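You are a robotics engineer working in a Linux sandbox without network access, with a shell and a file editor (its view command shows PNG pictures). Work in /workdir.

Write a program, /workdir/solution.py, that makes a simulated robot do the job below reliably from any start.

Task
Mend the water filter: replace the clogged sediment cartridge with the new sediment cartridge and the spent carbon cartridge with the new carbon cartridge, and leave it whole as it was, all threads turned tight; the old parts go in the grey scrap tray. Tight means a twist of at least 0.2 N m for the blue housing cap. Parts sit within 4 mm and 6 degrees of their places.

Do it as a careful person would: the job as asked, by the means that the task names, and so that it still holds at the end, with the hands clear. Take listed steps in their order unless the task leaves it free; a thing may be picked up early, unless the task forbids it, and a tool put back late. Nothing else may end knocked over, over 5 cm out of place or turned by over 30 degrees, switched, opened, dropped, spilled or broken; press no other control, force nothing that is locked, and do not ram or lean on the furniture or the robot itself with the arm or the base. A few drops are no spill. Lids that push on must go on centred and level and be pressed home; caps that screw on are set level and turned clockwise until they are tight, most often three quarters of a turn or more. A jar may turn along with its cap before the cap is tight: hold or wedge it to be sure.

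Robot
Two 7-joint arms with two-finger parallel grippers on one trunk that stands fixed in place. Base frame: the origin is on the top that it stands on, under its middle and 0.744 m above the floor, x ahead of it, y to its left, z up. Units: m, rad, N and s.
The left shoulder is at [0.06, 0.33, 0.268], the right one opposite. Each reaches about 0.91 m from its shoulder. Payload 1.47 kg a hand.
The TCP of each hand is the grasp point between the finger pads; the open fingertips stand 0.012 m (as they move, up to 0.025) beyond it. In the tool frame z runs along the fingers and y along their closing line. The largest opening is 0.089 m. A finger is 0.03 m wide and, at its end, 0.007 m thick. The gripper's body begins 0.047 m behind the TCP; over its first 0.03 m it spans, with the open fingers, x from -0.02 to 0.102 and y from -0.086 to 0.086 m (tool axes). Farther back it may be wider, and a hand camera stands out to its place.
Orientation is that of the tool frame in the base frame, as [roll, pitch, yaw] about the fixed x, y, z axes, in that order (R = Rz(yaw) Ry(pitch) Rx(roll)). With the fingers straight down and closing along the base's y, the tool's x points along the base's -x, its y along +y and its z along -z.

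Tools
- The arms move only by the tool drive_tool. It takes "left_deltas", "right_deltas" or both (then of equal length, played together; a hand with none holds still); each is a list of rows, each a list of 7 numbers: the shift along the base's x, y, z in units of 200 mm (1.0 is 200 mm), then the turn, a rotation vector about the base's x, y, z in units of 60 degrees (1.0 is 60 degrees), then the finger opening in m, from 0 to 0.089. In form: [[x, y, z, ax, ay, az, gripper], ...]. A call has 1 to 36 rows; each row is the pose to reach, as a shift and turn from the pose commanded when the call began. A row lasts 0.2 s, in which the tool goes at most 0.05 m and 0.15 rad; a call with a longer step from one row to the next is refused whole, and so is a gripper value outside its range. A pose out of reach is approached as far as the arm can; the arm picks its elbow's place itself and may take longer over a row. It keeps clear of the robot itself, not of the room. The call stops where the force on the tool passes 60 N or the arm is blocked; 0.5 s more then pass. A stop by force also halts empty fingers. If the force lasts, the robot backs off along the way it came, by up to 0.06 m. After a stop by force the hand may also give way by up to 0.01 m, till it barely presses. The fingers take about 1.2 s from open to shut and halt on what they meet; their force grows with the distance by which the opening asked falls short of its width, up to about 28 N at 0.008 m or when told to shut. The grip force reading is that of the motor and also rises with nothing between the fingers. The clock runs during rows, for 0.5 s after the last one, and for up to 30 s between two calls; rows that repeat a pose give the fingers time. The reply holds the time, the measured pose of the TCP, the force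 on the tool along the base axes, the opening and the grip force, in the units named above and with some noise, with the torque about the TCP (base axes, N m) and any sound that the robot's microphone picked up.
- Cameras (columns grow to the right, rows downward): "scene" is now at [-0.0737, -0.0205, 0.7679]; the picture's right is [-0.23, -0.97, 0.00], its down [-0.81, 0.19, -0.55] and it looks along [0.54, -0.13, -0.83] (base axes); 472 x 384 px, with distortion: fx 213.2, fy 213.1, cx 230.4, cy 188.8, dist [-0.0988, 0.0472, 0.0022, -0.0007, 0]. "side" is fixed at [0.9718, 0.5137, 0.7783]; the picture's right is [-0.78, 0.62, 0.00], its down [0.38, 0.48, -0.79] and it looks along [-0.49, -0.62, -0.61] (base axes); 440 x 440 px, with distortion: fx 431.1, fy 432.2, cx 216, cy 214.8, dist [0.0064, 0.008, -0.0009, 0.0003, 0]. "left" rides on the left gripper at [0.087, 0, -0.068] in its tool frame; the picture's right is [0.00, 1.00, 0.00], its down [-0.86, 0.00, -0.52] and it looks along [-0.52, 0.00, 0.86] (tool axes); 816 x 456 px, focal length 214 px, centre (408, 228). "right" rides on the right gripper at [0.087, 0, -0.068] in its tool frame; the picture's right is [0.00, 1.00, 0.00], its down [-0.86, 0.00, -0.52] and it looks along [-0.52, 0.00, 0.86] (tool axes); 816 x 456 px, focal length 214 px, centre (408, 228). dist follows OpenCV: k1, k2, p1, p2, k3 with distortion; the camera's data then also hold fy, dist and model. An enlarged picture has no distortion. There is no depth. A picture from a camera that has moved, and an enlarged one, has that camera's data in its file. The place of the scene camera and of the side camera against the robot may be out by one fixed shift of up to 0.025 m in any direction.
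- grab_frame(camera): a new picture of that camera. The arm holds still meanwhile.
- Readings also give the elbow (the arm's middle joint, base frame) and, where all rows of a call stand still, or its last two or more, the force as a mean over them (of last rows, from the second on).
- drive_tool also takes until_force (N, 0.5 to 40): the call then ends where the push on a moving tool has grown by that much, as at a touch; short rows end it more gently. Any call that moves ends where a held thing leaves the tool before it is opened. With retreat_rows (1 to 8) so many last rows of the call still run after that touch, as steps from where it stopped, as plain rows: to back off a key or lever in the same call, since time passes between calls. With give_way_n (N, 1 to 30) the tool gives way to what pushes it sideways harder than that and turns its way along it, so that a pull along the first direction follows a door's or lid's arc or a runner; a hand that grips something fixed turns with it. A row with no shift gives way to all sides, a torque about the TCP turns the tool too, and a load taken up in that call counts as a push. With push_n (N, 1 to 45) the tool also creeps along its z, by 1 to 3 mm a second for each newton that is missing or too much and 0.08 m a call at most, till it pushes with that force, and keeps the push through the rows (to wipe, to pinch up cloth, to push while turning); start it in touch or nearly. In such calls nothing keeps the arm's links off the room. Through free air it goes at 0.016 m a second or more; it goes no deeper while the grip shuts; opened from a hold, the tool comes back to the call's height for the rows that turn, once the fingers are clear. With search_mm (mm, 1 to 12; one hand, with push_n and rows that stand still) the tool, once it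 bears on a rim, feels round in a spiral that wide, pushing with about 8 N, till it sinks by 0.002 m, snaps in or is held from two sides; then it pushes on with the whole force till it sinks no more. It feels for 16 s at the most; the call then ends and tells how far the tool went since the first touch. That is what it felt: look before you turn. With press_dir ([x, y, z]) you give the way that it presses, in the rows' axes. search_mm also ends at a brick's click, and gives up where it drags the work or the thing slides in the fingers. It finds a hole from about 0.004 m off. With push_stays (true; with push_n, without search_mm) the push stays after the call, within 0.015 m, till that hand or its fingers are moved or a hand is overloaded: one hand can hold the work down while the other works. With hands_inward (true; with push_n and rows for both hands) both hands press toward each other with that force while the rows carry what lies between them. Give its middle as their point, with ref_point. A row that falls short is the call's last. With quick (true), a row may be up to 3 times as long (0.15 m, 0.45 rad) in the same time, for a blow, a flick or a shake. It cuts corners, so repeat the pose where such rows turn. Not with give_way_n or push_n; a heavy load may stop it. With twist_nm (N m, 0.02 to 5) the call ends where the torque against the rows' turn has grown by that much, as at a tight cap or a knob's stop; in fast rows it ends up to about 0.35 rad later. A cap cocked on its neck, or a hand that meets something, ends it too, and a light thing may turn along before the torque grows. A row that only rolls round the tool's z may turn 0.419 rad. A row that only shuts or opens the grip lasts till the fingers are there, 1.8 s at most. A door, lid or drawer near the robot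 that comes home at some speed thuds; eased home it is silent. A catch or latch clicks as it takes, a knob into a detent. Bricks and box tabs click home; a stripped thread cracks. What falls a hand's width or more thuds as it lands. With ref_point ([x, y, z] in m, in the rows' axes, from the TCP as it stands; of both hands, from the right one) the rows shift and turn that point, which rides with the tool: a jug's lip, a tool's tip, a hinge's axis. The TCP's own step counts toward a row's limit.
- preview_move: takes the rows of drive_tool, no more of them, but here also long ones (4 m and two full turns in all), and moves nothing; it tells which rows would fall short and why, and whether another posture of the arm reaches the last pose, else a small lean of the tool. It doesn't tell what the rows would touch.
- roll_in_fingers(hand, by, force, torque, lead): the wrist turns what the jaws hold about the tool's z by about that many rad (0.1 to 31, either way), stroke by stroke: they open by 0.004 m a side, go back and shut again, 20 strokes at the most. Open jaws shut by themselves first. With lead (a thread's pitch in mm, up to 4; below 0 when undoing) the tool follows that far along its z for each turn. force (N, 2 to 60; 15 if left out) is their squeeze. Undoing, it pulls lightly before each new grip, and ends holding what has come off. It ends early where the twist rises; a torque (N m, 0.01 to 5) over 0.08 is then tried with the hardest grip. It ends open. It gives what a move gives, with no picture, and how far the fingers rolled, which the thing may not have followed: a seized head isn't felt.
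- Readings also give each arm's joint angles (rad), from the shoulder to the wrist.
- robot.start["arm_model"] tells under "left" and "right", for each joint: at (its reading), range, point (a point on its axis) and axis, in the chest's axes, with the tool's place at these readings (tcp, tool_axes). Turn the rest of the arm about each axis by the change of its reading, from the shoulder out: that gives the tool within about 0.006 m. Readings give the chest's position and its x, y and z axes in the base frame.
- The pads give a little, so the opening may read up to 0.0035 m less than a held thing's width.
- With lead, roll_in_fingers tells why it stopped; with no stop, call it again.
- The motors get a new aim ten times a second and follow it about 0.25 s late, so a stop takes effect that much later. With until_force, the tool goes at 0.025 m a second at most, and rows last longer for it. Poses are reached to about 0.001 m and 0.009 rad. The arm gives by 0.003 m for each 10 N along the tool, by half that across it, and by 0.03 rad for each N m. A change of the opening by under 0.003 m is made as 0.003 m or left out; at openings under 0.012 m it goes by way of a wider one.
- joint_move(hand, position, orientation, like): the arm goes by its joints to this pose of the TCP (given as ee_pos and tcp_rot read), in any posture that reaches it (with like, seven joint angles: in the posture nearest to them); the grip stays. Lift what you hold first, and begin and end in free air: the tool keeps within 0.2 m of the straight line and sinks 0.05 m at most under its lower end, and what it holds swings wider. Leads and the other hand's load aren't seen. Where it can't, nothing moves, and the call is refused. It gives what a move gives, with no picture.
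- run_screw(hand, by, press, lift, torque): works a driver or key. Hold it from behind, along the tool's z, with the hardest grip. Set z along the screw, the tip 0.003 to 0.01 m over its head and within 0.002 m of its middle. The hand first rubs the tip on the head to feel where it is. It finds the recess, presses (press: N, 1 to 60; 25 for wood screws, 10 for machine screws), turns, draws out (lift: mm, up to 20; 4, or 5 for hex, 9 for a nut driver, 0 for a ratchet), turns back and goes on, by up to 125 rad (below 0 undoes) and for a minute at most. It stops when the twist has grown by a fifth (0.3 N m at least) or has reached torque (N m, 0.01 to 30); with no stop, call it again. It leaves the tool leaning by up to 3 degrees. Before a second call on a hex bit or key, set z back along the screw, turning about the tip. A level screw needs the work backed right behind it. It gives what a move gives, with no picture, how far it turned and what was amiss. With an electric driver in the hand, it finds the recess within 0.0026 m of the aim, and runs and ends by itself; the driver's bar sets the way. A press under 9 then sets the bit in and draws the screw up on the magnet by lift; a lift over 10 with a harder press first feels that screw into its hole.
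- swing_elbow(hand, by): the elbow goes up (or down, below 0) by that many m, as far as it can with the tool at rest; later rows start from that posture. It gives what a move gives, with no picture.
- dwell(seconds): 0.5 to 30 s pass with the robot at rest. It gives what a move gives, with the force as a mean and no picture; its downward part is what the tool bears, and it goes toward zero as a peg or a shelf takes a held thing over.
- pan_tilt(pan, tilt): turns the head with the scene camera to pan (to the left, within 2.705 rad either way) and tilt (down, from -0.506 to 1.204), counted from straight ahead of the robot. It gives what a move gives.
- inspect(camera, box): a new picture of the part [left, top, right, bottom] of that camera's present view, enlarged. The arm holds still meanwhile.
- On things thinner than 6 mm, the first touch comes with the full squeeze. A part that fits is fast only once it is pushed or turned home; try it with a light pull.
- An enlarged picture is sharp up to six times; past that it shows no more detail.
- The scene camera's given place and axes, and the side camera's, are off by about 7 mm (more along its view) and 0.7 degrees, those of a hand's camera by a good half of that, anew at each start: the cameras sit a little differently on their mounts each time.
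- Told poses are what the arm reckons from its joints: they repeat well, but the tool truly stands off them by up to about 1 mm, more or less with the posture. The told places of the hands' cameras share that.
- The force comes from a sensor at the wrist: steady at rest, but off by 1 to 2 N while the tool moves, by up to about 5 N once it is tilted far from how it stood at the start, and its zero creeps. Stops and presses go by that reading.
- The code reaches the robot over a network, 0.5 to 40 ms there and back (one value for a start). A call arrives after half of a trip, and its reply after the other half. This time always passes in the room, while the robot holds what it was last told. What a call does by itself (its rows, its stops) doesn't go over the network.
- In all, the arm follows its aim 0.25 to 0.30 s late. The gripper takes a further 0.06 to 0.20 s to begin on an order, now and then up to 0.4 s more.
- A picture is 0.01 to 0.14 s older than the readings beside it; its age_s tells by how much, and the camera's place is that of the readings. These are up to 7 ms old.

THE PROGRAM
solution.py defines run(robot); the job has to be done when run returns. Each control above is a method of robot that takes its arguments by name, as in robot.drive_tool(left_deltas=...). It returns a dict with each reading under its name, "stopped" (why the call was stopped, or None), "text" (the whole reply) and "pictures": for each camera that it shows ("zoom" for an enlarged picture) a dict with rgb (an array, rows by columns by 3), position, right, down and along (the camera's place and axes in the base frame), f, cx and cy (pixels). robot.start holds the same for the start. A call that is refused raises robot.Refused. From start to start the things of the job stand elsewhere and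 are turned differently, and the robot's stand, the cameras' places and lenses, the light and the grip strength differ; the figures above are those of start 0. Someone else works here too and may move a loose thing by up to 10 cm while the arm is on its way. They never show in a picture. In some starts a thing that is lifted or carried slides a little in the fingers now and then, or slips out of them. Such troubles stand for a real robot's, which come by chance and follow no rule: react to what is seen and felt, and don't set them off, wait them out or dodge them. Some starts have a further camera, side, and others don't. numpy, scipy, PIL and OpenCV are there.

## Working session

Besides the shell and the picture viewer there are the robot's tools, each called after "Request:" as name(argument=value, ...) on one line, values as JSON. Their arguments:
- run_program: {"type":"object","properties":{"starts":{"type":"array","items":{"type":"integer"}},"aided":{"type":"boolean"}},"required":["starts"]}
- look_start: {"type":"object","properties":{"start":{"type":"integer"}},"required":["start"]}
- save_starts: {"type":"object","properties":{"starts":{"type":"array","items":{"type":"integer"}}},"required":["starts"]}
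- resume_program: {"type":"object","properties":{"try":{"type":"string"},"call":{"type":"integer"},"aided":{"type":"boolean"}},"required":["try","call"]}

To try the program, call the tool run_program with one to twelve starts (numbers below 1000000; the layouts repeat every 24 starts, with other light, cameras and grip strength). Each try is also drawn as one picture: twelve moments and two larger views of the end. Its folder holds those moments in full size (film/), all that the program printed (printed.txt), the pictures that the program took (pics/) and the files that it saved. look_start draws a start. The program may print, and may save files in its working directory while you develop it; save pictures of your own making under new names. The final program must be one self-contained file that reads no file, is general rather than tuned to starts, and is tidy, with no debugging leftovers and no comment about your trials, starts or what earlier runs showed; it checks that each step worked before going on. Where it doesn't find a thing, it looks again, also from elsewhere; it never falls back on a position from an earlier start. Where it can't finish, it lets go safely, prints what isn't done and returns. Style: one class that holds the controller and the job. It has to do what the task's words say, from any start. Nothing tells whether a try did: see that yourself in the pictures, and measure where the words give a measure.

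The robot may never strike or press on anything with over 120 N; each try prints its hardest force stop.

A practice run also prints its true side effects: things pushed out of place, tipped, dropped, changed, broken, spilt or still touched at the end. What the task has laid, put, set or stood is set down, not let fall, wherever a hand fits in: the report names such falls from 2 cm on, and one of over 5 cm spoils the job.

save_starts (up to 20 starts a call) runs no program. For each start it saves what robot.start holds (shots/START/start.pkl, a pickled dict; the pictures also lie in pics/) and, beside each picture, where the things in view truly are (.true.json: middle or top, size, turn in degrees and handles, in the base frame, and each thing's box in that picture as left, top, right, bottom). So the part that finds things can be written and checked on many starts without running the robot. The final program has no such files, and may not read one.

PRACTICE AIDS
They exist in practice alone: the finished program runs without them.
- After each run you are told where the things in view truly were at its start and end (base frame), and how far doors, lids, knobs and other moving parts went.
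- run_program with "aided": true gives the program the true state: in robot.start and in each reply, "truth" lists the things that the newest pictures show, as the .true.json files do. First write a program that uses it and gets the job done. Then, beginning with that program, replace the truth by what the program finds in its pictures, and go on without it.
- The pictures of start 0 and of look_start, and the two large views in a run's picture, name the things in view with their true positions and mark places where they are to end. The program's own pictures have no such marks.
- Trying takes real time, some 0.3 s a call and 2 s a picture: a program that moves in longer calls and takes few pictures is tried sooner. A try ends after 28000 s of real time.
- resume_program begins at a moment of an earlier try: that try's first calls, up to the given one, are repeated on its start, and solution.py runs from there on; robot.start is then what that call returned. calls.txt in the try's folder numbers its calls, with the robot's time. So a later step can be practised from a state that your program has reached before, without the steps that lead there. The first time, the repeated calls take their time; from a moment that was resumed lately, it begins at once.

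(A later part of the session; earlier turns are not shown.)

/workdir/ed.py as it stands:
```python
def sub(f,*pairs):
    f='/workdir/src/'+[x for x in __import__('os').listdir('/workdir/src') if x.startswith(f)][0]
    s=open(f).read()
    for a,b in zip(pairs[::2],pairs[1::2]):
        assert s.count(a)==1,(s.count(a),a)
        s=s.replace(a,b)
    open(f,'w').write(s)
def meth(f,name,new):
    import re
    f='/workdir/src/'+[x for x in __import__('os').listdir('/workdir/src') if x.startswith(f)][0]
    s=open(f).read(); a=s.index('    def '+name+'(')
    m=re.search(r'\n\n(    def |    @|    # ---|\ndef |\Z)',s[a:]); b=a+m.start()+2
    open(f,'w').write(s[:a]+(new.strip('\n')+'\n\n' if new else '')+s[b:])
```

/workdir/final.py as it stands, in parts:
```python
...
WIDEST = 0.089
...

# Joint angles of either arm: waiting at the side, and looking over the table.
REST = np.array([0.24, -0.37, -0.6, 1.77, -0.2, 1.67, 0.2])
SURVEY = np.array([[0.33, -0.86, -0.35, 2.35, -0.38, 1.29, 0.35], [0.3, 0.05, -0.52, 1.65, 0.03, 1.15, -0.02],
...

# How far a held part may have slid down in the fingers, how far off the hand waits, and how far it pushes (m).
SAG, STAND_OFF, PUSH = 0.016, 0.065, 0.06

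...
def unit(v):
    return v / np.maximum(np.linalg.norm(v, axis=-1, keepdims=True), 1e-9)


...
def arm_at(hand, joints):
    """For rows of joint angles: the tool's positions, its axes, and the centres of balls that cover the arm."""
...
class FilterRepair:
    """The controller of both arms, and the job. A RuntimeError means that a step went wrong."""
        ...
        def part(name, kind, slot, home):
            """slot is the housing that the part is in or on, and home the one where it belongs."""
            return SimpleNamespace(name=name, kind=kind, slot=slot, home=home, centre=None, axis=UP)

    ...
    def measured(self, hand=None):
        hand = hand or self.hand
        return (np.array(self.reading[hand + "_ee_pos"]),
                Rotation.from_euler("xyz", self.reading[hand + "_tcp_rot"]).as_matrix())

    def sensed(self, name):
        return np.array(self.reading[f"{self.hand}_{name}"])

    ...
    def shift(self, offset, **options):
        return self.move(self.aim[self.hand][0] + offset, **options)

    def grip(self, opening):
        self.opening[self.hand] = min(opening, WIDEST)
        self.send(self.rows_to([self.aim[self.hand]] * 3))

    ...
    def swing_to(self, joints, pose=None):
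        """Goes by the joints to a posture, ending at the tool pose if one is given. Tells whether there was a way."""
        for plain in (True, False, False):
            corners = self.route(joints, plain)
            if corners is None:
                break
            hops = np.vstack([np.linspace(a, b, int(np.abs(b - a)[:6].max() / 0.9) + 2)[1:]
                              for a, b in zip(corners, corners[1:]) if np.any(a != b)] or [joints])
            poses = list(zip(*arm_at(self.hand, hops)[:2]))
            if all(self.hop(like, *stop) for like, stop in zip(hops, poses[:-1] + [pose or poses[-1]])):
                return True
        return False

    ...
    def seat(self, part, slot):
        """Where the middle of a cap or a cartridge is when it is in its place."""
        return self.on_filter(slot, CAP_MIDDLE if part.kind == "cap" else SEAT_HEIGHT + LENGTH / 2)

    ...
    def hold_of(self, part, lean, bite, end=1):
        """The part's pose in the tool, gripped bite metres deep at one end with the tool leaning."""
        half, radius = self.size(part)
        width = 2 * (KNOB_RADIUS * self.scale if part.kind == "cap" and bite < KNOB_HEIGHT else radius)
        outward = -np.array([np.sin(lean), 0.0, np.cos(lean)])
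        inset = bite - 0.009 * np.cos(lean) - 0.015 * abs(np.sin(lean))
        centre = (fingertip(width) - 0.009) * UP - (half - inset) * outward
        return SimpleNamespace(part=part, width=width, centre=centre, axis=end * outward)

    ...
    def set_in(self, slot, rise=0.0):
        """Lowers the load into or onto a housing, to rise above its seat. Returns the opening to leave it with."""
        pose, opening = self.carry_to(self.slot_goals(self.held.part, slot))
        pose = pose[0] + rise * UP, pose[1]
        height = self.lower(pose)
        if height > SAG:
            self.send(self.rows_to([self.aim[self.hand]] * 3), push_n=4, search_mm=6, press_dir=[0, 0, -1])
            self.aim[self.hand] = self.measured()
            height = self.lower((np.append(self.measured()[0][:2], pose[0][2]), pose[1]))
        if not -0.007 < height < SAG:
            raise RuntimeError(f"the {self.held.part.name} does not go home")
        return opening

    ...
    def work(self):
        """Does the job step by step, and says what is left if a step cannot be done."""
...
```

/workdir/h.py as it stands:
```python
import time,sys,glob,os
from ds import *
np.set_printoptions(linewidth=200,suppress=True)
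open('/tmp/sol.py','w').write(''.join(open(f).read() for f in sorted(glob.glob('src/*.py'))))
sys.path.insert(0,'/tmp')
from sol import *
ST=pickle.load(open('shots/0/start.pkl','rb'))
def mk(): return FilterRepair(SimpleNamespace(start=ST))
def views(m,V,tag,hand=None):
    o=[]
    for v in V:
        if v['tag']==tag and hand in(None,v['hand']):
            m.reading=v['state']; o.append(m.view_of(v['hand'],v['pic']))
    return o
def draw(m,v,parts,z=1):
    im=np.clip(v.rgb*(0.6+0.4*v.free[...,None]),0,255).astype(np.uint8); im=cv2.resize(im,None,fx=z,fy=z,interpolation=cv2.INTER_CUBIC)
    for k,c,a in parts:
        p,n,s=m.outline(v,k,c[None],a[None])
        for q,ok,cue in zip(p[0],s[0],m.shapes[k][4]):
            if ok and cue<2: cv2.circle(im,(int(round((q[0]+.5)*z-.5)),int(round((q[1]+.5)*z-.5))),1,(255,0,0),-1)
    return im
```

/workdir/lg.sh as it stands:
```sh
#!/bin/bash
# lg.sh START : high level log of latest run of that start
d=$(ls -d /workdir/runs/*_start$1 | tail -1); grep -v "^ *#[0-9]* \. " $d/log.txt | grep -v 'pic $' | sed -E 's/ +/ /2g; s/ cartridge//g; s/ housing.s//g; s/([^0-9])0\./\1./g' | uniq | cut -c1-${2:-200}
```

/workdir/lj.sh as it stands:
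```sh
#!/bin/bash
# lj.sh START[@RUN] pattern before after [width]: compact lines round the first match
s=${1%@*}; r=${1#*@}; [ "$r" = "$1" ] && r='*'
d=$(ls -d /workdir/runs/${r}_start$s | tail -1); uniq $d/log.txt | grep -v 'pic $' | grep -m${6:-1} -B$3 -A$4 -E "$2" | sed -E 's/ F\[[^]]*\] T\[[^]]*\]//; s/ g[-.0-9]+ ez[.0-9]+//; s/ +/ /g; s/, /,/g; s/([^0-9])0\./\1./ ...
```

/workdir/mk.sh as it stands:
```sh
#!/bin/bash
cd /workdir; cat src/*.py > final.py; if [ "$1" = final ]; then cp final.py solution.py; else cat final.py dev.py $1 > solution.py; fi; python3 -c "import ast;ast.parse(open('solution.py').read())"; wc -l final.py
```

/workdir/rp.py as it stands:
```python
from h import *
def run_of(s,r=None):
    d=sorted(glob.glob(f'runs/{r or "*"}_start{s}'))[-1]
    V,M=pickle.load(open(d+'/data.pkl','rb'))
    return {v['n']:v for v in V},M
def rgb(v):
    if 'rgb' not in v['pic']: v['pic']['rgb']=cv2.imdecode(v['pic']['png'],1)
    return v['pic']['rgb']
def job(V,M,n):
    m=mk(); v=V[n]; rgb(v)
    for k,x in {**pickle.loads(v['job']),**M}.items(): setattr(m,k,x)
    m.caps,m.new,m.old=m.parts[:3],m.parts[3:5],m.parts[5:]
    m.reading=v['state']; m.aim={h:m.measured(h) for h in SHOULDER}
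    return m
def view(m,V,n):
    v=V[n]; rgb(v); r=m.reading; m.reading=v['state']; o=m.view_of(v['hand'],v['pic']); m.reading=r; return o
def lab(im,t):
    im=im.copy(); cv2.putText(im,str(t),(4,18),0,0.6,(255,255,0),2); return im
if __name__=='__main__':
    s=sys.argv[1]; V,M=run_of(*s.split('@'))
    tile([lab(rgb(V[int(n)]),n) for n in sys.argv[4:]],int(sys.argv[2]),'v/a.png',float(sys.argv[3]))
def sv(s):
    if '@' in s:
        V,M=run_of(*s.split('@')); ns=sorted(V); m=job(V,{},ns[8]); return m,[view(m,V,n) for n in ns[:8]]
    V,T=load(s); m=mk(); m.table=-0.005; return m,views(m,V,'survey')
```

```bash
cd /workdir && python3 - <<'E'
from ed import *
sub('00','''# How far a held part may have slid down in the fingers, how far off the hand waits, and how far it pushes (m).
SAG, STAND_OFF, PUSH = 0.016, 0.065, 0.06''','''# How far off a part the hand waits, and how far it pushes one that it cannot grip (m).
STAND_OFF, PUSH = 0.065, 0.06''')
sub('60','width=width, centre=centre, axis=end * outward)','width=width, bite=bite, centre=centre, axis=end * outward)',
'if height > SAG:','if height > self.held.bite:','height < SAG:','height < self.held.bite:',
'''        """Lowers the load into or onto a housing, to rise above its seat. Returns the opening to leave it with."""''',
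'''        """Lowers the load into or onto a housing, to rise above its seat. Returns the opening to leave it with.

        The load may bear early by as much as it can have slid down in the fingers.
        """''')
E
./lj.sh 226 REFUSED 6 22 170; cat e3.py; grep -h -B3 'slipped out' runs/02[2-8]*/log.txt | grep 'left the tool' | cut -c1-60
```

```text
 #38 . r t84.0 p[.6482,-.2915,.0329] q[.16,.88,-.48,1.52,1.14,1.37,-2.4] w.0706 {'until_force': 5} 
 #39 . r t85.8 p[.6492,-.2937,.0368] q[.16,.87,-.48,1.51,1.13,1.37,-2.4] w.0454 
 #40 . r t87.3 p[.6497,-.2971,.052] q[.16,.84,-.49,1.51,1.11,1.39,-2.38] w.0454 {'until_force': 7} 
 #41 . r t88.5 p[.65,-.3052,.087] q[.17,.8,-.53,1.5,1.09,1.44,-2.35] w.0454 
 > set_down [goal[ .512 -.212 .06 ],goal[ .512 -.212 .02 ],goal[ .512 -.212 .02 ]..56]
 #42 . rJ t90.1 p[.6652,-.3025,.3897] q[.15,.3,-.5,1.5,1.09,1.44,-2.34] w.0454 
 REFUSED joint_move it found no way there; nothing moved {'position': ([ .5 ,-.17,.29]),'like': ([-.12,.12,. ,2.02,1.08,1.56,.64])}
 #43 . rJ t91.5 p[.6267,-.4666,.5448] q[-.11,.12,-.59,1.57,1.46,1.49,-2.33] w.0454 
 REFUSED joint_move it found no way there; nothing moved {'position': ([ .48,-.02,.51]),'like': ([.04,.09,.1 ,1.94,1.77,1.81,.47])}
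 #44 . rJ t93.0 p[.455,-.4205,.7783] q[-.09,-.44,-.46,1.67,1.41,1.26,-2.19] w.0446 
 REFUSED joint_move it found no way there; nothing moved {'position': ([ .61,-.29,.31]),'like': ([-.24,.18,-.01,1.78,.86,1.31,.45])}
 REFUSED joint_move it found no way there; nothing moved {'position': ([ .5 ,-.16,.31]),'like': ([ .4 ,.19,-.6 ,2.01,1.23,1.76,.57])}
 #45 . rJ t94.4 p[.4151,-.3851,.8569] q[.32,-.5,-.65,1.72,1.88,1.31,-2.68] w.0446 
 REFUSED joint_move it found no way there; nothing moved {'position': ([ .42,-.38,.61]),'like': ([ .03,-.63,-.54,1.98,1. ,1.4 ,.18])}
 #46 . rJ t96.3 p[.5512,-.4167,.6244] q[.03,-.3,-.55,1.94,1.6,1.25,-2.45] w.0446 
 REFUSED joint_move it found no way there; nothing moved {'position': ([ .34,-.02,.26]),'like': ([ .76,.36,-.53,1.95,1.06,2. ,.63])}
 REFUSED joint_move it found no way there; nothing moved {'position': ([ .5 ,-.16,.3 ]),'like': ([ .78,.45,-1.1 ,1.99,1.44,2.07,.5 ])}
 #47 . rJ t97.4 p[.5026,-.5125,.6569] q[-.04,-.48,-.56,2.08,1.82,1.03,-2.55] w.0446 
 #48 . rJ t100.8 p[.5493,-.3536,.5038] q[.29,-.09,-.84,2.07,1.65,1.69,-.97] w.0446 
 #49 . rJ t103.3 p[.4544,-.2268,.4073] q[.77,.29,-1.28,2.06,1.47,2.33,.62] w.0446 
 #50 . rJ t105.3 p[.4917,-.1639,.1683] q[.74,.69,-1.03,1.99,1.4,2.0,.52] w.0446 
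 = carry_to -> [[[ .4915 -.165 .1175],z[-.25 .92 -.32]],.0700] (.6s)
 #52 . r t106.9 p[.4915,-.1649,.1678] q[.74,.69,-1.03,1.99,1.4,2.0,.52] w.0446 
 #53 . r t109.1 p[.4915,-.165,.1297] q[.7,.78,-.98,1.98,1.44,2.0,.45] w.0446 {'until_force': 3.5} 
 #54 . r t112.3 p[.4915,-.1653,.117] q[.68,.8,-.95,1.98,1.44,1.99,.43] w.0446 {'until_force': 3.5} STOP stopped in row 13 (right hand): the force on the tool changed by a
 = lower [[ .4915 -.165 .1175],z[-.25 .92 -.32]] .0200 -> -.0005 (.0s)
 #55 . r t114.0 p[.4915,-.1653,.117] q[.68,.8,-.95,1.98,1.44,1.99,.43] w.0706 
 #56 . r t115.6 p[.4914,-.1647,.182] q[.75,.65,-1.04,2.0,1.38,2.0,.54] w.0706 
 #57 pic TRUE new carbon c[.486,-.142,.062]y27t180
# forced drops + undo torque profile
_lift, _tc = FilterRepair.lift, FilterRepair.turn_cap
def _drop(j, hold):
    _lift(j, hold)
    g = j._g
    if j._left and g.random() < 0.33:
        j._left -= 1
        j.shift(g.uniform(0, 0.04) * UP + (0.04 * UP if j.measured()[0][2] > 0.2 else 0))
        d = g.uniform(0, 0.06) * heading(g.uniform(0, 6.3))
        print('The forced drop', hold.part.name[:14], d.round(2))
        j.held = None
        j.move(j.aim[j.hand][0] + d / 2, turn(g.uniform(0, 0.35) * heading(g.uniform(0, 6.3))) @ j.aim[j.hand][1])
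        j.opening[j.hand] = WIDEST
        j.shift(d / 2, step=0.01); j.grip(WIDEST)
        j.held = hold
        j.grip(0.0)
def _turn(j, cap, angle, step, **o):
    if angle == 0.3:
        T = []
        for _ in range(15):
            _tc(j, cap, 0.02, 0.01); T.append(int(j.sensed('wrist_torque')[2] * -100))
        print('undo', T)
        return False
    return _tc(j, cap, angle, step, **o)
FilterRepair.lift, FilterRepair.turn_cap = _drop, _turn
def _exp(j):
    j._g = np.random.default_rng(int(abs(j.measured()[0] @ [1e4, 1e6, 1e8]))); j._left = 2
    j.work()
    #132 . lJ t296.4 p[0.2845, -0.1414, 0.2008] q[0.75, 0.21
  #226 . rJ t408.3 p[0.4482, -0.0806, 0.3268] q[0.55, -0.39,
  #302 . lJ t564.7 p[0.2485, -0.1782, 0.2922] q[1.19, -0.03,
  #132 . rJ t233.1 p[0.5789, -0.3896, 0.3125] q[0.42, -0.06,
```

```bash
cd /workdir && python3 - <<'E'
from ed import *
sub('10','int(np.abs(b - a)[:6].max() / 0.9) + 2)','int(np.max(np.abs(b - a) / LONGEST_HOP)) + 2)')
sub('00','''
# Joint angles of either arm''','''
# The most that each joint turns in one call of joint_move.
LONGEST_HOP = np.array([0.9, 0.9, 0.9, 0.9, 0.9, 0.9, 2.0])

# Joint angles of either arm''')
E
cat > e3.py <<'E'
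# forced drops in mid carry
_hop = FilterRepair.hop
def _drop(j, joints, position, tool):
    g = j._g
    if j.held and j._left and g.random() < 0.16:
        j._left -= 1
        hold = j.held; q = j.sensed('joint angles'); f = g.uniform(0.1, 0.8)
        mid = q + f * (joints - q); P, T, _ = arm_at(j.hand, mid[None])
        _hop(j, mid, P[0], T[0])
        d = unit(position - P[0]) * min(0.08, np.linalg.norm(position - P[0]))
        print('The forced drop', hold.part.name[:14], P[0].round(2))
        j.held = None
        o = j.opening[j.hand] = min(hold.width + 0.006, WIDEST)
        j.shift(d, step=0.02); j.grip(o)
        j.held = hold
        j.grip(0.0)
    return _hop(j, joints, position, tool)
FilterRepair.hop = _drop
def _exp(j):
    j._g = np.random.default_rng(int(abs(j.measured()[0] @ [1e4, 1e6, 1e8])) + int(j.robot.start['pictures']['left']['rgb'].sum())); j._left = 2
    j.work()
E
./mk.sh e3.py
```

```text
1705 final.py
```

Request:
run_program(starts=[240,241,242,243,244,245,256,257], aided=true)

```text
start 240: the program ran to its end; ended at 560 s after 310 calls; force stops 0; side effects: filter sediment old was dropped, not set down; picture: runs/029_start240/film.png
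truly, at the start (base frame, m): three stage water filter middle [0.454, -0.224, 0.057], turned 2.0 degrees; new sediment cartridge middle [0.141, -0.199, 0.066], turned 45.0 degrees; new carbon cartridge middle [0.182, -0.122, 0.066], turned 56.0 degrees; resin cartridge middle [0.533, -0.233, 0.087], turned 2.0 degrees; blue housing cap middle [0.364, -0.238, 0.141], turned 2.0 degrees; blue housing cap middle [0.449, -0.236, 0.141], turned 2.0 degrees; blue housing cap middle [0.533, -0.233, 0.141], turned 2.0 degrees; clogged sediment cartridge middle [0.364, -0.238, 0.087], turned 2.0 degrees; spent carbon cartridge middle [0.449, -0.236, 0.087], turned 2.0 degrees; filter scrap top [0.763, -0.177, 0.0], turned -9.0 degrees; water filter leaflet middle [0.492, 0.119, 0.072], turned 55.0 degrees
truly, at the end (base frame, m): three stage water filter middle [0.454, -0.224, 0.057], turned 2.0 degrees; new sediment cartridge middle [0.141, -0.199, 0.066], turned 45.0 degrees; new carbon cartridge middle [0.182, -0.122, 0.066], turned 56.0 degrees; resin cartridge middle [0.533, -0.233, 0.087], turned 2.0 degrees; blue housing cap middle [0.264, 0.089, 0.031], turned -166.0 degrees; blue housing cap middle [0.449, -0.236, 0.141], turned 2.0 degrees; blue housing cap middle [0.533, -0.233, 0.141], turned 2.0 degrees; clogged sediment cartridge middle [0.234, -0.287, 0.028], turned 107.0 degrees; spent carbon cartridge middle [0.449, -0.236, 0.087], turned 2.0 degrees; filter scrap top [0.763, -0.177, 0.0], turned -9.0 degrees
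ment housing's cap slipped out of the fingers. | The forced drop clogged sedime [ 0.36 -0.24  0.29] | Trouble: the clogged sediment cartridge slipped out of the fingers. | Trouble: the fingers met something on the way to the clogged sediment cartridge. | Trouble: the fingers met something on the way to the clogged sediment cartridge. | Trouble: the fingers met something on the way to the clogged sediment cartridge. | Trouble: the fingers met something on the way to the clogged sediment cartridge. | Trouble: the fingers met something on the way to the clogged sediment cartridge. | Not done: scrap the old sediment cartridge, put in the new sediment cartridge, close the sediment housing, ope |  sim 560.4 wall 608

start 241: the program ran to its end; ended at 1464 s after 912 calls; force stops 0; side effects: filter sediment on the floor; picture: runs/029_start241/film.png
truly, at the start (base frame, m): three stage water filter middle [0.557, 0.001, 0.057], turned 104.0 degrees; new sediment cartridge middle [0.453, -0.451, 0.014], turned -9.0 degrees; new carbon cartridge middle [0.564, -0.341, 0.067], turned 157.0 degrees; resin cartridge middle [0.548, 0.088, 0.09], turned 104.0 degrees; blue housing cap middle [0.593, -0.092, 0.151], turned -123.0 degrees; blue housing cap middle [0.57, -0.002, 0.152], turned -19.0 degrees; blue housing cap middle [0.548, 0.088, 0.149], turned 104.0 degrees; clogged sediment cartridge middle [0.593, -0.092, 0.09], turned 104.0 degrees; spent carbon cartridge middle [0.57, -0.002, 0.09], turned 104.0 degrees; filter scrap top [0.535, 0.349, -0.006], turned 67.0 degrees; water filter leaflet middle [0.182, 0.001, 0.123], turned 90.0 degrees; cartridge board middle [0.506, -0.286, -0.004], turned 83.0 degrees
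truly, at the end (base frame, m): three stage water filter middle [0.557, 0.001, 0.057], turned 104.0 degrees; new sediment cartridge middle [0.98, -0.099, -0.725], turned -26.0 degrees; new carbon cartridge middle [0.564, -0.341, 0.067], turned 157.0 degrees; resin cartridge middle [0.548, 0.088, 0.09], turned 104.0 degrees; blue housing cap middle [0.428, -0.117, 0.028], turned -171.0 degrees; blue housing cap middle [0.57, -0.002, 0.152], turned -19.0 degrees; blue housing cap middle [0.548, 0.088, 0.149], turned 104.0 degrees; clogged sediment cartridge middle [0.571, 0.332, 0.06], turned 164.0 degrees; spent carbon cartridge middle [0.57, -0.002, 0.09], turned 104.0 degrees; filter scrap top [0.535, 0.349, -0.006], turned 67.0 degrees; grey scrap tray middle [0.535, 0.349, 0.008], turned 67.0 degrees; water filter leaflet middle [0.182, 0.001, 0.123], turned 90.0 degrees
The forced drop new sediment c [ 0.46 -0.51  0.13] | Trouble: the new sediment cartridge slipped out of the fingers. | The forced drop new sediment c [ 0.48 -0.49  0.1 ] | Trouble: the new sediment cartridge slipped out of the fingers. | Trouble: the new sediment cartridge slipped out of the fingers. | Trouble: the new sediment cartridge is nowhere to be seen. | Trouble: the new sediment cartridge is not where it was. | Trouble: no hand can grip the new sediment cartridge where it is. | EXC ^^^^^^^^^^^^^^^^^^^^^^^^^^ |  sim 1464.1 wall 1512

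start 242: the program ran to its end; ended at 877 s after 510 calls; force stops 0; side effects: none; picture: runs/029_start242/film.png
truly, at the start (base frame, m): three stage water filter middle [0.616, 0.029, 0.057], turned 85.0 degrees; new sediment cartridge middle [0.592, -0.434, 0.017], turned 1.0 degrees; new carbon cartridge middle [0.595, -0.158, 0.034], turned 170.0 degrees; resin cartridge middle [0.634, 0.108, 0.088], turned 85.0 degrees; blue housing cap middle [0.62, -0.064, 0.143], turned 85.0 degrees; blue housing cap middle [0.627, 0.022, 0.144], turned 166.0 degrees; blue housing cap middle [0.634, 0.108, 0.143], turned 85.0 degrees; clogged sediment cartridge middle [0.62, -0.064, 0.088], turned 85.0 degrees; spent carbon cartridge middle [0.627, 0.022, 0.088], turned 85.0 degrees; filter scrap top [0.545, 0.332, -0.001], turned 104.0 degrees; water filter leaflet middle [0.181, 0.042, 0.128], turned 87.0 degrees; cartridge board middle [0.581, -0.281, 0.0], turned 93.0 degrees
truly, at the end (base frame, m): three stage water filter middle [0.615, 0.028, 0.057], turned 85.0 degrees; new sediment cartridge middle [0.618, -0.067, 0.088], turned -35.0 degrees; new carbon cartridge middle [0.626, 0.02, 0.088], turned -169.0 degrees; resin cartridge middle [0.634, 0.107, 0.088], turned 85.0 degrees; blue housing cap middle [0.619, -0.065, 0.143], turned 35.0 degrees; blue housing cap middle [0.626, 0.021, 0.143], turned -175.0 degrees; blue housing cap middle [0.634, 0.107, 0.143], turned 85.0 degrees; clogged sediment cartridge middle [0.496, 0.324, 0.061], turned 161.0 degrees; spent carbon cartridge middle [0.585, 0.344, 0.061], turned 175.0 degrees; filter scrap top [0.545, 0.332, -0.001], turned 104.0 degrees
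The forced drop carbon housing [0.54 0.05 0.29] | Trouble: the carbon housing's cap slipped out of the fingers. | The forced drop carbon housing [0.58 0.15 0.29] | Trouble: the carbon housing's cap slipped out of the fingers. | The filter is mended. |  sim 877.2 wall 1004

start 243: the program ran to its end; ended at 782 s after 454 calls; force stops 0; side effects: none; picture: runs/029_start243/film.png
truly, at the start (base frame, m): three stage water filter middle [0.584, -0.052, 0.061], turned 80.0 degrees; new sediment cartridge middle [0.575, -0.228, 0.063], turned 84.0 degrees; new carbon cartridge middle [0.645, -0.399, 0.07], turned 145.0 degrees; resin cartridge middle [0.611, 0.03, 0.093], turned 80.0 degrees; blue housing cap middle [0.579, -0.15, 0.151], turned 80.0 degrees; blue housing cap middle [0.595, -0.06, 0.153], turned -85.0 degrees; blue housing cap middle [0.611, 0.03, 0.151], turned 80.0 degrees; clogged sediment cartridge middle [0.579, -0.15, 0.093], turned 80.0 degrees; spent carbon cartridge middle [0.595, -0.06, 0.093], turned 80.0 degrees; filter scrap top [0.508, 0.238, -0.001], turned 100.0 degrees; water filter leaflet middle [0.195, -0.023, 0.128], turned 88.0 degrees; cartridge board middle [0.564, -0.329, 0.0], turned 89.0 degrees
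truly, at the end (base frame, m): three stage water filter middle [0.584, -0.052, 0.061], turned 80.0 degrees; new sediment cartridge middle [0.58, -0.15, 0.093], turned 132.0 degrees; new carbon cartridge middle [0.595, -0.06, 0.093], turned -124.0 degrees; resin cartridge middle [0.611, 0.029, 0.093], turned 80.0 degrees; blue housing cap middle [0.579, -0.15, 0.151], turned -5.0 degrees; blue housing cap middle [0.595, -0.06, 0.151], turned -81.0 degrees; blue housing cap middle [0.611, 0.029, 0.151], turned 80.0 degrees; clogged sediment cartridge middle [0.464, 0.23, 0.064], turned 83.0 degrees; spent carbon cartridge middle [0.552, 0.248, 0.064], turned 155.0 degrees; filter scrap top [0.508, 0.238, -0.001], turned 100.0 degrees
The forced drop clogged sedime [ 0.58 -0.15  0.31] | Trouble: the clogged sediment cartridge slipped out of the fingers. | The forced drop carbon housing [ 0.59 -0.06  0.3 ] | Trouble: the carbon housing's cap slipped out of the fingers. | The filter is mended. |  sim 782.3 wall 895

start 244: the program ran to its end; ended at 931 s after 571 calls; force stops 0; side effects: none; picture: runs/029_start244/film.png
truly, at the start (base frame, m): three stage water filter middle [0.612, -0.023, 0.064], turned 86.0 degrees; new sediment cartridge middle [0.599, -0.385, 0.072], turned 118.0 degrees; new carbon cartridge middle [0.683, -0.351, 0.072], turned 171.0 degrees; resin cartridge middle [0.631, 0.062, 0.096], turned 86.0 degrees; blue housing cap middle [0.617, -0.122, 0.157], turned -118.0 degrees; blue housing cap middle [0.624, -0.03, 0.157], turned -113.0 degrees; blue housing cap middle [0.631, 0.062, 0.155], turned 86.0 degrees; clogged sediment cartridge middle [0.617, -0.122, 0.096], turned 86.0 degrees; spent carbon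 cartridge middle [0.624, -0.03, 0.096], turned 86.0 degrees; filter scrap top [0.527, 0.278, 0.001], turned 113.0 degrees; water filter leaflet middle [0.196, -0.08, 0.13], turned 95.0 degrees; grey scrap tray middle [0.527, 0.278, 0.016], turned 113.0 degrees
truly, at the end (base frame, m): three stage water filter middle [0.612, -0.023, 0.064], turned 86.0 degrees; new sediment cartridge middle [0.617, -0.122, 0.096], turned -75.0 degrees; new carbon cartridge middle [0.625, -0.03, 0.096], turned -114.0 degrees; resin cartridge middle [0.631, 0.062, 0.096], turned 86.0 degrees; blue housing cap middle [0.617, -0.123, 0.155], turned -52.0 degrees; blue housing cap middle [0.624, -0.03, 0.155], turned 26.0 degrees; blue housing cap middle [0.631, 0.062, 0.155], turned 86.0 degrees; clogged sediment cartridge middle [0.489, 0.257, 0.067], turned 116.0 degrees; spent carbon cartridge middle [0.57, 0.292, 0.067], turned 163.0 degrees; filter scrap top [0.527, 0.278, 0.001], turned 113.0 degrees
The forced drop new sediment c [ 0.61 -0.19  0.43] | Trouble: the new sediment cartridge slipped out of the fingers. | The forced drop new sediment c [ 0.52 -0.29  0.16] | Trouble: the new sediment cartridge slipped out of the fingers. | Trouble: the new sediment cartridge slipped out of the fingers. | Trouble: the sediment housing's cap slipped out of the fingers. | Trouble: the sediment housing's cap slipped out of the fingers. | The filter is mended. |  sim 930.9 wall 994

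start 245: the program ran to its end; ended at 798 s after 463 calls; force stops 0; side effects: none; picture: runs/029_start245/film.png
truly, at the start (base frame, m): three stage water filter middle [0.578, -0.077, 0.06], turned 70.0 degrees; new sediment cartridge middle [0.601, -0.552, 0.021], turned -5.0 degrees; new carbon cartridge middle [0.573, -0.271, 0.059], turned 108.0 degrees; resin cartridge middle [0.615, -0.007, 0.09], turned 70.0 degrees; blue housing cap middle [0.559, -0.165, 0.145], turned -160.0 degrees; blue housing cap middle [0.587, -0.086, 0.144], turned 167.0 degrees; blue housing cap middle [0.615, -0.007, 0.143], turned 70.0 degrees; clogged sediment cartridge middle [0.559, -0.165, 0.09], turned 70.0 degrees; spent carbon cartridge middle [0.587, -0.086, 0.09], turned 70.0 degrees; filter scrap top [0.593, 0.194, 0.004], turned 79.0 degrees; water filter leaflet middle [0.217, -0.052, 0.133], turned 82.0 degrees; grey scrap tray middle [0.593, 0.194, 0.018], turned 79.0 degrees
truly, at the end (base frame, m): three stage water filter middle [0.586, -0.077, 0.06], turned 59.0 degrees; new sediment cartridge middle [0.552, -0.159, 0.09], turned 8.0 degrees; new carbon cartridge middle [0.591, -0.088, 0.09], turned 113.0 degrees; resin cartridge middle [0.636, -0.016, 0.09], turned 60.0 degrees; blue housing cap middle [0.55, -0.159, 0.143], turned 7.0 degrees; blue housing cap middle [0.593, -0.088, 0.143], turned -64.0 degrees; blue housing cap middle [0.636, -0.016, 0.143], turned 59.0 degrees; clogged sediment cartridge middle [0.548, 0.202, 0.063], turned 86.0 degrees; spent carbon cartridge middle [0.634, 0.189, 0.063], turned 142.0 degrees; filter scrap top [0.593, 0.194, 0.004], turned 79.0 degrees
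The forced drop new sediment c [ 0.57 -0.39  0.22] | Trouble: the new sediment cartridge slipped out of the fingers. | The forced drop sediment housi [ 0.55 -0.17  0.37] | Trouble: the sediment housing's cap slipped out of the fingers. | Trouble: the filter is not where it was. | The filter is mended. |  sim 798.0 wall 927

start 256: the program ran to its end; ended at 1550 s after 901 calls; force stops 0; side effects: none; picture: runs/029_start256/film.png
truly, at the start (base frame, m): three stage water filter middle [0.478, -0.252, 0.062], turned 7.0 degrees; new sediment cartridge middle [0.079, -0.177, 0.022], turned -92.0 degrees; new carbon cartridge middle [0.172, -0.263, 0.07], turned 133.0 degrees; resin cartridge middle [0.56, -0.254, 0.092], turned 7.0 degrees; blue housing cap middle [0.388, -0.274, 0.147], turned 7.0 degrees; blue housing cap middle [0.474, -0.264, 0.147], turned 7.0 degrees; blue housing cap middle [0.56, -0.254, 0.147], turned 7.0 degrees; clogged sediment cartridge middle [0.388, -0.274, 0.092], turned 7.0 degrees; spent carbon cartridge middle [0.474, -0.264, 0.092], turned 7.0 degrees; filter scrap top [0.795, -0.173, 0.004], turned 21.0 degrees; water filter leaflet middle [0.471, 0.166, 0.132], turned 8.0 degrees; cartridge board middle [0.227, -0.209, 0.004], turned -2.0 degrees
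truly, at the end (base frame, m): three stage water filter middle [0.477, -0.252, 0.062], turned 9.0 degrees; new sediment cartridge middle [0.389, -0.277, 0.092], turned 88.0 degrees; new carbon cartridge middle [0.474, -0.265, 0.092], turned 171.0 degrees; resin cartridge middle [0.559, -0.251, 0.092], turned 8.0 degrees; blue housing cap middle [0.388, -0.277, 0.147], turned 93.0 degrees; blue housing cap middle [0.473, -0.264, 0.147], turned -157.0 degrees; blue housing cap middle [0.559, -0.251, 0.147], turned 9.0 degrees; clogged sediment cartridge middle [0.771, -0.131, 0.065], turned 82.0 degrees; spent carbon cartridge middle [0.764, -0.228, 0.065], turned 12.0 degrees; filter scrap top [0.795, -0.173, 0.004], turned 21.0 degrees; cartridge board middle [0.248, -0.209, 0.004], turned 3.0 degrees; grey scrap tray middle [0.795, -0.173, 0.017], turned 21.0 degrees; water filter leaflet middle [0.471, 0.166, 0.132], turned 8.0 degrees
The forced drop new sediment c [ 0.11 -0.18  0.12] | Trouble: the new sediment cartridge slipped out of the fingers. | Trouble: no hand can grip the new sediment cartridge where it is. | Trouble: the new sediment cartridge is not where it was. | The forced drop carbon housing [ 0.47 -0.26  0.3 ] | Trouble: the carbon housing's cap slipped out of the fingers. | Trouble: the fingers missed the carbon housing's cap. | EXC *arguments) |  sim 1550.4 wall 1636

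start 257: the program ran to its end; ended at 732 s after 412 calls; force stops 0; side effects: none; picture: runs/029_start257/film.png
truly, at the start (base frame, m): three stage water filter middle [0.568, -0.263, 0.054], turned 9.0 degrees; new sediment cartridge middle [0.188, -0.214, 0.062], turned 60.0 degrees; new carbon cartridge middle [0.207, -0.293, 0.062], turned 114.0 degrees; resin cartridge middle [0.646, -0.263, 0.083], turned 9.0 degrees; blue housing cap middle [0.482, -0.288, 0.137], turned 75.0 degrees; blue housing cap middle [0.564, -0.275, 0.136], turned 9.0 degrees; blue housing cap middle [0.646, -0.263, 0.136], turned 9.0 degrees; clogged sediment cartridge middle [0.482, -0.288, 0.083], turned 9.0 degrees; spent carbon cartridge middle [0.564, -0.275, 0.083], turned 9.0 degrees; filter scrap top [0.827, -0.178, -0.002], turned 1.0 degrees; cartridge board middle [0.252, -0.232, -0.001], turned -4.0 degrees
truly, at the end (base frame, m): three stage water filter middle [0.568, -0.263, 0.054], turned 9.0 degrees; new sediment cartridge middle [0.483, -0.288, 0.083], turned 123.0 degrees; new carbon cartridge middle [0.564, -0.274, 0.083], turned 25.0 degrees; resin cartridge middle [0.646, -0.263, 0.083], turned 9.0 degrees; blue housing cap middle [0.482, -0.288, 0.136], turned 18.0 degrees; blue housing cap middle [0.564, -0.275, 0.136], turned -3.0 degrees; blue housing cap middle [0.646, -0.263, 0.136], turned 9.0 degrees; clogged sediment cartridge middle [0.81, -0.222, 0.057], turned 50.0 degrees; spent carbon cartridge middle [0.825, -0.131, 0.057], turned 8.0 degrees; filter scrap top [0.827, -0.178, -0.002], turned 1.0 degrees
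The forced drop sediment housi [ 0.48 -0.12  0.14] | Trouble: the sediment housing's cap slipped out of the fingers. | Trouble: the fingers missed the sediment housing's cap. | The forced drop sediment housi [ 0.48 -0.29  0.29] | Trouble: the sediment housing's cap slipped out of the fingers. | The filter is mended. |  sim 732.4 wall 817
```

```bash
cd /workdir && ./lg.sh 240 210 | sed -n '/forced drop clogged/,$p' | grep -v 'search\|> locate\|> take\|> restand\|> pick\|find_tray\|refit\|!!\|> recover\|> scrap' | head -30; grep -B1 'met something' runs/029_start240/log.txt | grep '#' | cut -c1-170
```

```text
The forced drop clogged sedime [ .36 -.24 .29]
Trouble: the clogged sediment slipped out of the fingers.
 #118 pic TRUE clogged sedi[.234, -.287, .028]y107t90
   = polish <clogged sediment [ .234 -.2867 .0285] [-.96 -.29 .02]> -> .3052 (.1s)
   = plan <clogged sediment [ .234 -.2867 .0285] [-.96 -.29 .02]> -> plan(left c4.56 hold([.0171 . .0242],[-.867 -. -.498]) open .068 [[ .2604 -.2804 .0405],z[-.52 -.04 -.85]]) (2.1s)
    = polish <clogged sediment [ .2345 -.2869 .0284] [-.96 -.28 . ]> -> .3214 (.3s)
Trouble: the fingers met something on the way to the clogged sediment.
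   = polish <clogged sediment [ .2341 -.2866 .0282] [-.96 -.29 .02]> -> .2876 (.1s)
   = plan <clogged sediment [ .2341 -.2866 .0282] [-.96 -.29 .02]> -> plan(left c4.18 hold([.0171 . .0242],[-.867 -. -.498]) open .068 [[ .2605 -.2804 .0401],z[-.52 -.04 -.85]]) (2.0s)
    = polish <clogged sediment [ .2344 -.2868 .0285] [-.96 -.29 .01]> -> .3315 (.2s)
Trouble: the fingers met something on the way to the clogged sediment.
   = polish <clogged sediment [ .234 -.2868 .0291] [-.96 -.29 .02]> -> .2848 (.1s)
   = plan <clogged sediment [ .234 -.2868 .0291] [-.96 -.29 .02]> -> plan(left c5.35 hold([.0171 . .0242],[-.867 -. -.498]) open .068 [[ .2605 -.2805 .0409],z[-.53 -.04 -.85]]) (2.2s)
    = polish <clogged sediment [ .2343 -.2871 .029 ] [-.96 -.29 .02]> -> .3285 (.2s)
Trouble: the fingers met something on the way to the clogged sediment.
   = polish <clogged sediment [ .2353 -.2868 .0297] [.96 .29 .01]> -> .4738 (.1s)
   = plan <clogged sediment [ .2353 -.2868 .0297] [.96 .29 .01]> -> plan(left c5.14 hold([.0487 . .0306],[-.949 -. -.315]) open .068 [[ .2876 -.2674 .0435],z[-.22 -.32 -.92]]) (2.9s)
    = polish <clogged sediment [ .2352 -.2869 .0298] [.96 .29 . ]> -> .3070 (.2s)
Trouble: the fingers met something on the way to the clogged sediment.
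   = polish <clogged sediment [ .2342 -.2865 .0284] [-.96 -.29 .02]> -> .3016 (.1s)
   = plan <clogged sediment [ .2342 -.2865 .0284] [-.96 -.29 .02]> -> plan(left c4.28 hold([.0171 . .0242],[-.867 -. -.498]) open .068 [[ .2606 -.2803 .0403],z[-.52 -.04 -.85]]) (2.4s)
    = polish <clogged sediment [ .2346 -.2869 .0282] [-.96 -.29 .01]> -> .3240 (.2s)
Trouble: the fingers met something on the way to the clogged sediment.
Not done: scrap the old sediment, put in the new sediment, close the sediment housing, open the carbon housing, scrap the old carbon, put in the new carbon, close the carbon housing.
    #152 . l t285.0 p[0.2619, -0.2848, 0.0747] q[1.05, 0.99, 0.07, 1.03, 0.44, 1.37, -1.87] F[0.6, -1.5, 0.7] T[0.19, 0.02, -0.12] w0.068 g0.0 ez0.39 {'until_force': 5} S
    #188 . l t347.1 p[0.262, -0.2854, 0.0756] q[1.04, 0.98, 0.08, 1.05, 0.44, 1.35, -1.87] F[-0.4, -1.2, 1.0] T[0.17, -0.07, -0.09] w0.068 g0.1 ez0.39 {'until_force': 5} 
    #224 . l t410.1 p[0.263, -0.2862, 0.0763] q[1.04, 1.0, 0.07, 1.01, 0.45, 1.39, -1.86] F[-0.2, -1.1, 0.9] T[0.16, -0.07, -0.11] w0.068 g0.1 ez0.38 {'until_force': 5} S
    #263 . l t472.2 p[0.2864, -0.2623, 0.0626] q[0.66, 0.71, 0.54, 1.74, 0.03, 0.58, -1.86] F[-0.7, -1.0, 0.3] T[0.14, -0.09, 0.0] w0.068 g0.0 ez0.46 {'until_force': 5} S
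    #299 . l t541.5 p[0.2623, -0.2854, 0.0755] q[1.05, 1.0, 0.07, 1.0, 0.44, 1.4, -1.86] F[0.0, -1.2, 1.0] T[0.16, -0.06, -0.09] w0.068 g0.0 ez0.38 {'until_force': 5} STO
```

```bash
cd /workdir && ./lg.sh 241 170 | grep -v '> locate\|> take\|> restand\|> pick\|find_tray\|refit\|!!\|> recover\|> scrap' | sed -n '/forced drop/,/open_housing/p' | head -60
```

```text
The forced drop new sediment c [ .46 -.51 .13]
Trouble: the new sediment slipped out of the fingers.
 #50 pic TRUE new sediment[.472, -.522, .014]y172t90
> stand_up <new sediment [ .4734 -.494 .032 ] [. . 1.]>
  = search <new sediment [ .4734 -.494 .032 ] [. . 1.]> [ .4734 -.494 .032 ] -> [[.6385,[ .47 -.5241 .0176],[.101 .9949 . ]],[.6362,[ .4702 -.5239 .0186],[.1016 .9948 . ]
  = search <new sediment [ .47 -.5241 .0176] [.1 .99 . ]> [ .47 -.5241 .0176] -> [[.6966,[ .4723 -.5227 .0163],[.1378 .9905 . ]],[.6910,[ .4723 -.5229 .0164],[.1386 .9903
  = polish <new sediment [ .4709 -.5216 .0162] [.12 .99 .03]> -> .3612 (.2s)
  = plan <new sediment [ .4709 -.5216 .0162] [.12 .99 .03]> -> plan(right c.52 hold([.0221 . .0265],[-.867 -. -.498]) open .073 [[ .4748 -.4899 .0291],z[-.06 -.47 -.88]])
   = polish <new sediment [ .471 -.5215 .0154] [.12 .99 .04]> -> .3502 (.1s)
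  > set_down [goal[ .452 -.284 .058],goal[ .452 -.284 .016],goal[ .452 -.284 .016]..56]
The forced drop new sediment c [ .48 -.49 .1 ]
Trouble: the new sediment slipped out of the fingers.
 #85 pic TRUE new sediment[.659, -.547, .014]y172t90
> stand_up <new sediment [ .4946 -.5273 .032 ] [. . 1.]>
  = search <new sediment [ .4946 -.5273 .032 ] [. . 1.]> [ .4946 -.5273 .032 ] -> [[.2469,[ .6132 -.4096 .0681],[-.6614 .6865 .3022]],[.2339,[ .6129 -.412 .0636],[-.6735 
  = search <new sediment [ .6132 -.4096 .0681] [-.66 .69 .3 ]> [ .6132 -.4096 .0681] -> [[.6430,[ .6599 -.5466 .0143],[.1301 .9915 . ]],[.6422,[ .6592 -.5456 .0146],[.137
  = search <new sediment [ .6599 -.5466 .0143] [.13 .99 . ]> [ .6599 -.5466 .0143] -> [[.7067,[ .659 -.5466 .0165],[.1485 .9889 . ]],[.7065,[ .6584 -.5467 .0161],[.1599 .
  = polish <new sediment [ .6603 -.5482 .0091] [.13 .99 .05]> -> .3454 (.2s)
  = plan <new sediment [ .6603 -.5482 .0091] [.13 .99 .05]> -> plan(right c1.33 hold([.0412 . .0374],[-.867 -. -.498]) open .073 [[ .6673 -.495 .0236],z[-.06 -.45 -.89]])
   = polish <new sediment [ .6592 -.5473 .0114] [.13 .99 .05]> -> .3398 (.2s)
  > set_down [goal[ .608 -.452 .058],goal[ .608 -.452 .016],goal[ .608 -.452 .016]..56]
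Trouble: the new sediment slipped out of the fingers.
 #123 pic TRUE new sediment[.98, -.099, -.725]y-26t90
> stand_up <new carbon [ .5639 -.3411 .0684] [-. -.01 1. ]>
  = search <new carbon [ .5639 -.3411 .0684] [-. -.01 1. ]> [ .5639 -.3411 .0684] -> [[.7488,[ .5646 -.3413 .0714],[.0184 .0086 .9998]],[.7374,[ .5637 -.3424 .0706],[.007
  = polish <new carbon [ .5648 -.3411 .0695] [ . -. 1.]> -> .7594 (.1s)
> open_housing 0
```

```bash
cd /workdir && ./lj.sh 241 '#11[3-9] ' 8 6 190; ./lj.sh 240 '#152 ' 6 1 100;  grep -E '#(14[0-9]|15[0-9]) pic' runs/029_start240/log.txt | cut -c1-20;  python3 rp.py 240@029 2 0.9 150 $(grep -oE '#(13[0-9]|14[0-9]) pic' runs/029_start240/log.txt | tr -dc '0-9\n' | tail -3)
```

```text
 > restand <new sediment [ .6603 -.5482 .0091] [.13 .99 .05]> [V,V,V] [ .5929 -.0925 .092 ]
 = plan <new sediment [ .6603 -.5482 .0091] [.13 .99 .05]> -> plan(right c1.33 hold([.0412 . .0374],[-.867 -. -.498]) open .073 [[ .6673 -.495 .0236],z[-.06 -.45 -.89]]) (2.8s)
 > pick plan(right c1.33 hold([.0412 . .0374],[-.867 -. -.498]) open .073 [[ .6673 -.495 .0236],z[-.06 -.45 -.89]]) [V,V,V]
 #107 . r t197.6 p[.6182,-.4566,.1986] q[-.19,.14,-.02,2.11,-.11,.5,1.33] w.0729 
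 #108 . rJ t199.3 p[.6675,-.4944,.0883] q[.33,.8,-.6,1.52,-.08,.93,1.62] w.0729 
 = polish <new sediment [ .6592 -.5473 .0114] [.13 .99 .05]> -> .3398 (.2s)
 #111 . r t200.3 p[.6665,-.4938,.0883] q[.33,.79,-.6,1.52,-.08,.94,1.63] w.0729 
 #112 . r t203.5 p[.6667,-.494,.0257] q[.31,.9,-.57,1.53,-.05,.83,1.66] w.0729 {'until_force': 5} 
 #113 . r t205.3 p[.6667,-.4941,.0257] q[.31,.9,-.57,1.53,-.05,.83,1.66] w.0477 
 #114 . r t206.5 p[.6662,-.4951,.0406] q[.31,.88,-.58,1.53,-.05,.86,1.65] w.0477 {'until_force': 7} 
 #115 . r t207.7 p[.6669,-.4959,.076] q[.32,.82,-.6,1.52,-.07,.92,1.63] w.0477 
 > set_down [goal[ .608 -.452 .058],goal[ .608 -.452 .016],goal[ .608 -.452 .016]..56]
 #116 . rJ t209.4 p[.6987,-.4864,.2409] q[.32,.52,-.6,1.52,-.07,.92,1.63] w.0089 STOP stopped (right hand): the held thing left the tool; the commanded pose is now the measured one ['stopped
 !! carry_to: the new sediment slipped out of the fingers
Trouble: the new sediment slipped out of the fingers.
 #145 . l t273.6 p[.3842,.5286,.4228] q[.27,-.38,-.62,1.77,-.21,1.67,.21] w.068 
 #146 . lJ t276.3 p[.5407,.098,.3693] q[.64,.22,-.27,1.37,.14,1.56,-.82] w.068 
 #147 . lJ t279.0 p[.2721,-.3029,.2033] q[1.06,.83,.04,.96,.47,1.46,-1.84] w.068 
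 #148 . lJ t280.7 p[.2627,-.2889,.106] q[1.05,.98,.06,.97,.45,1.44,-1.84] w.068 
 = polish <clogged sediment [ .2345 -.2869 .0284] [-.96 -.28 . ]> -> .3214 (.3s)
 #151 . l t282.6 p[.2628,-.2887,.106] q[1.05,.98,.06,.96,.44,1.45,-1.84] w.068 
 #152 . l t285.0 p[.2619,-.2848,.0747] q[1.05,.99,.07,1.03,.44,1.37,-1.87] w.068 {'until_force': 5} 
 !! pick: the fingers met something on the way to the clogged sediment
   #142 pic 
    #150 pic 
 #159 pic 
```

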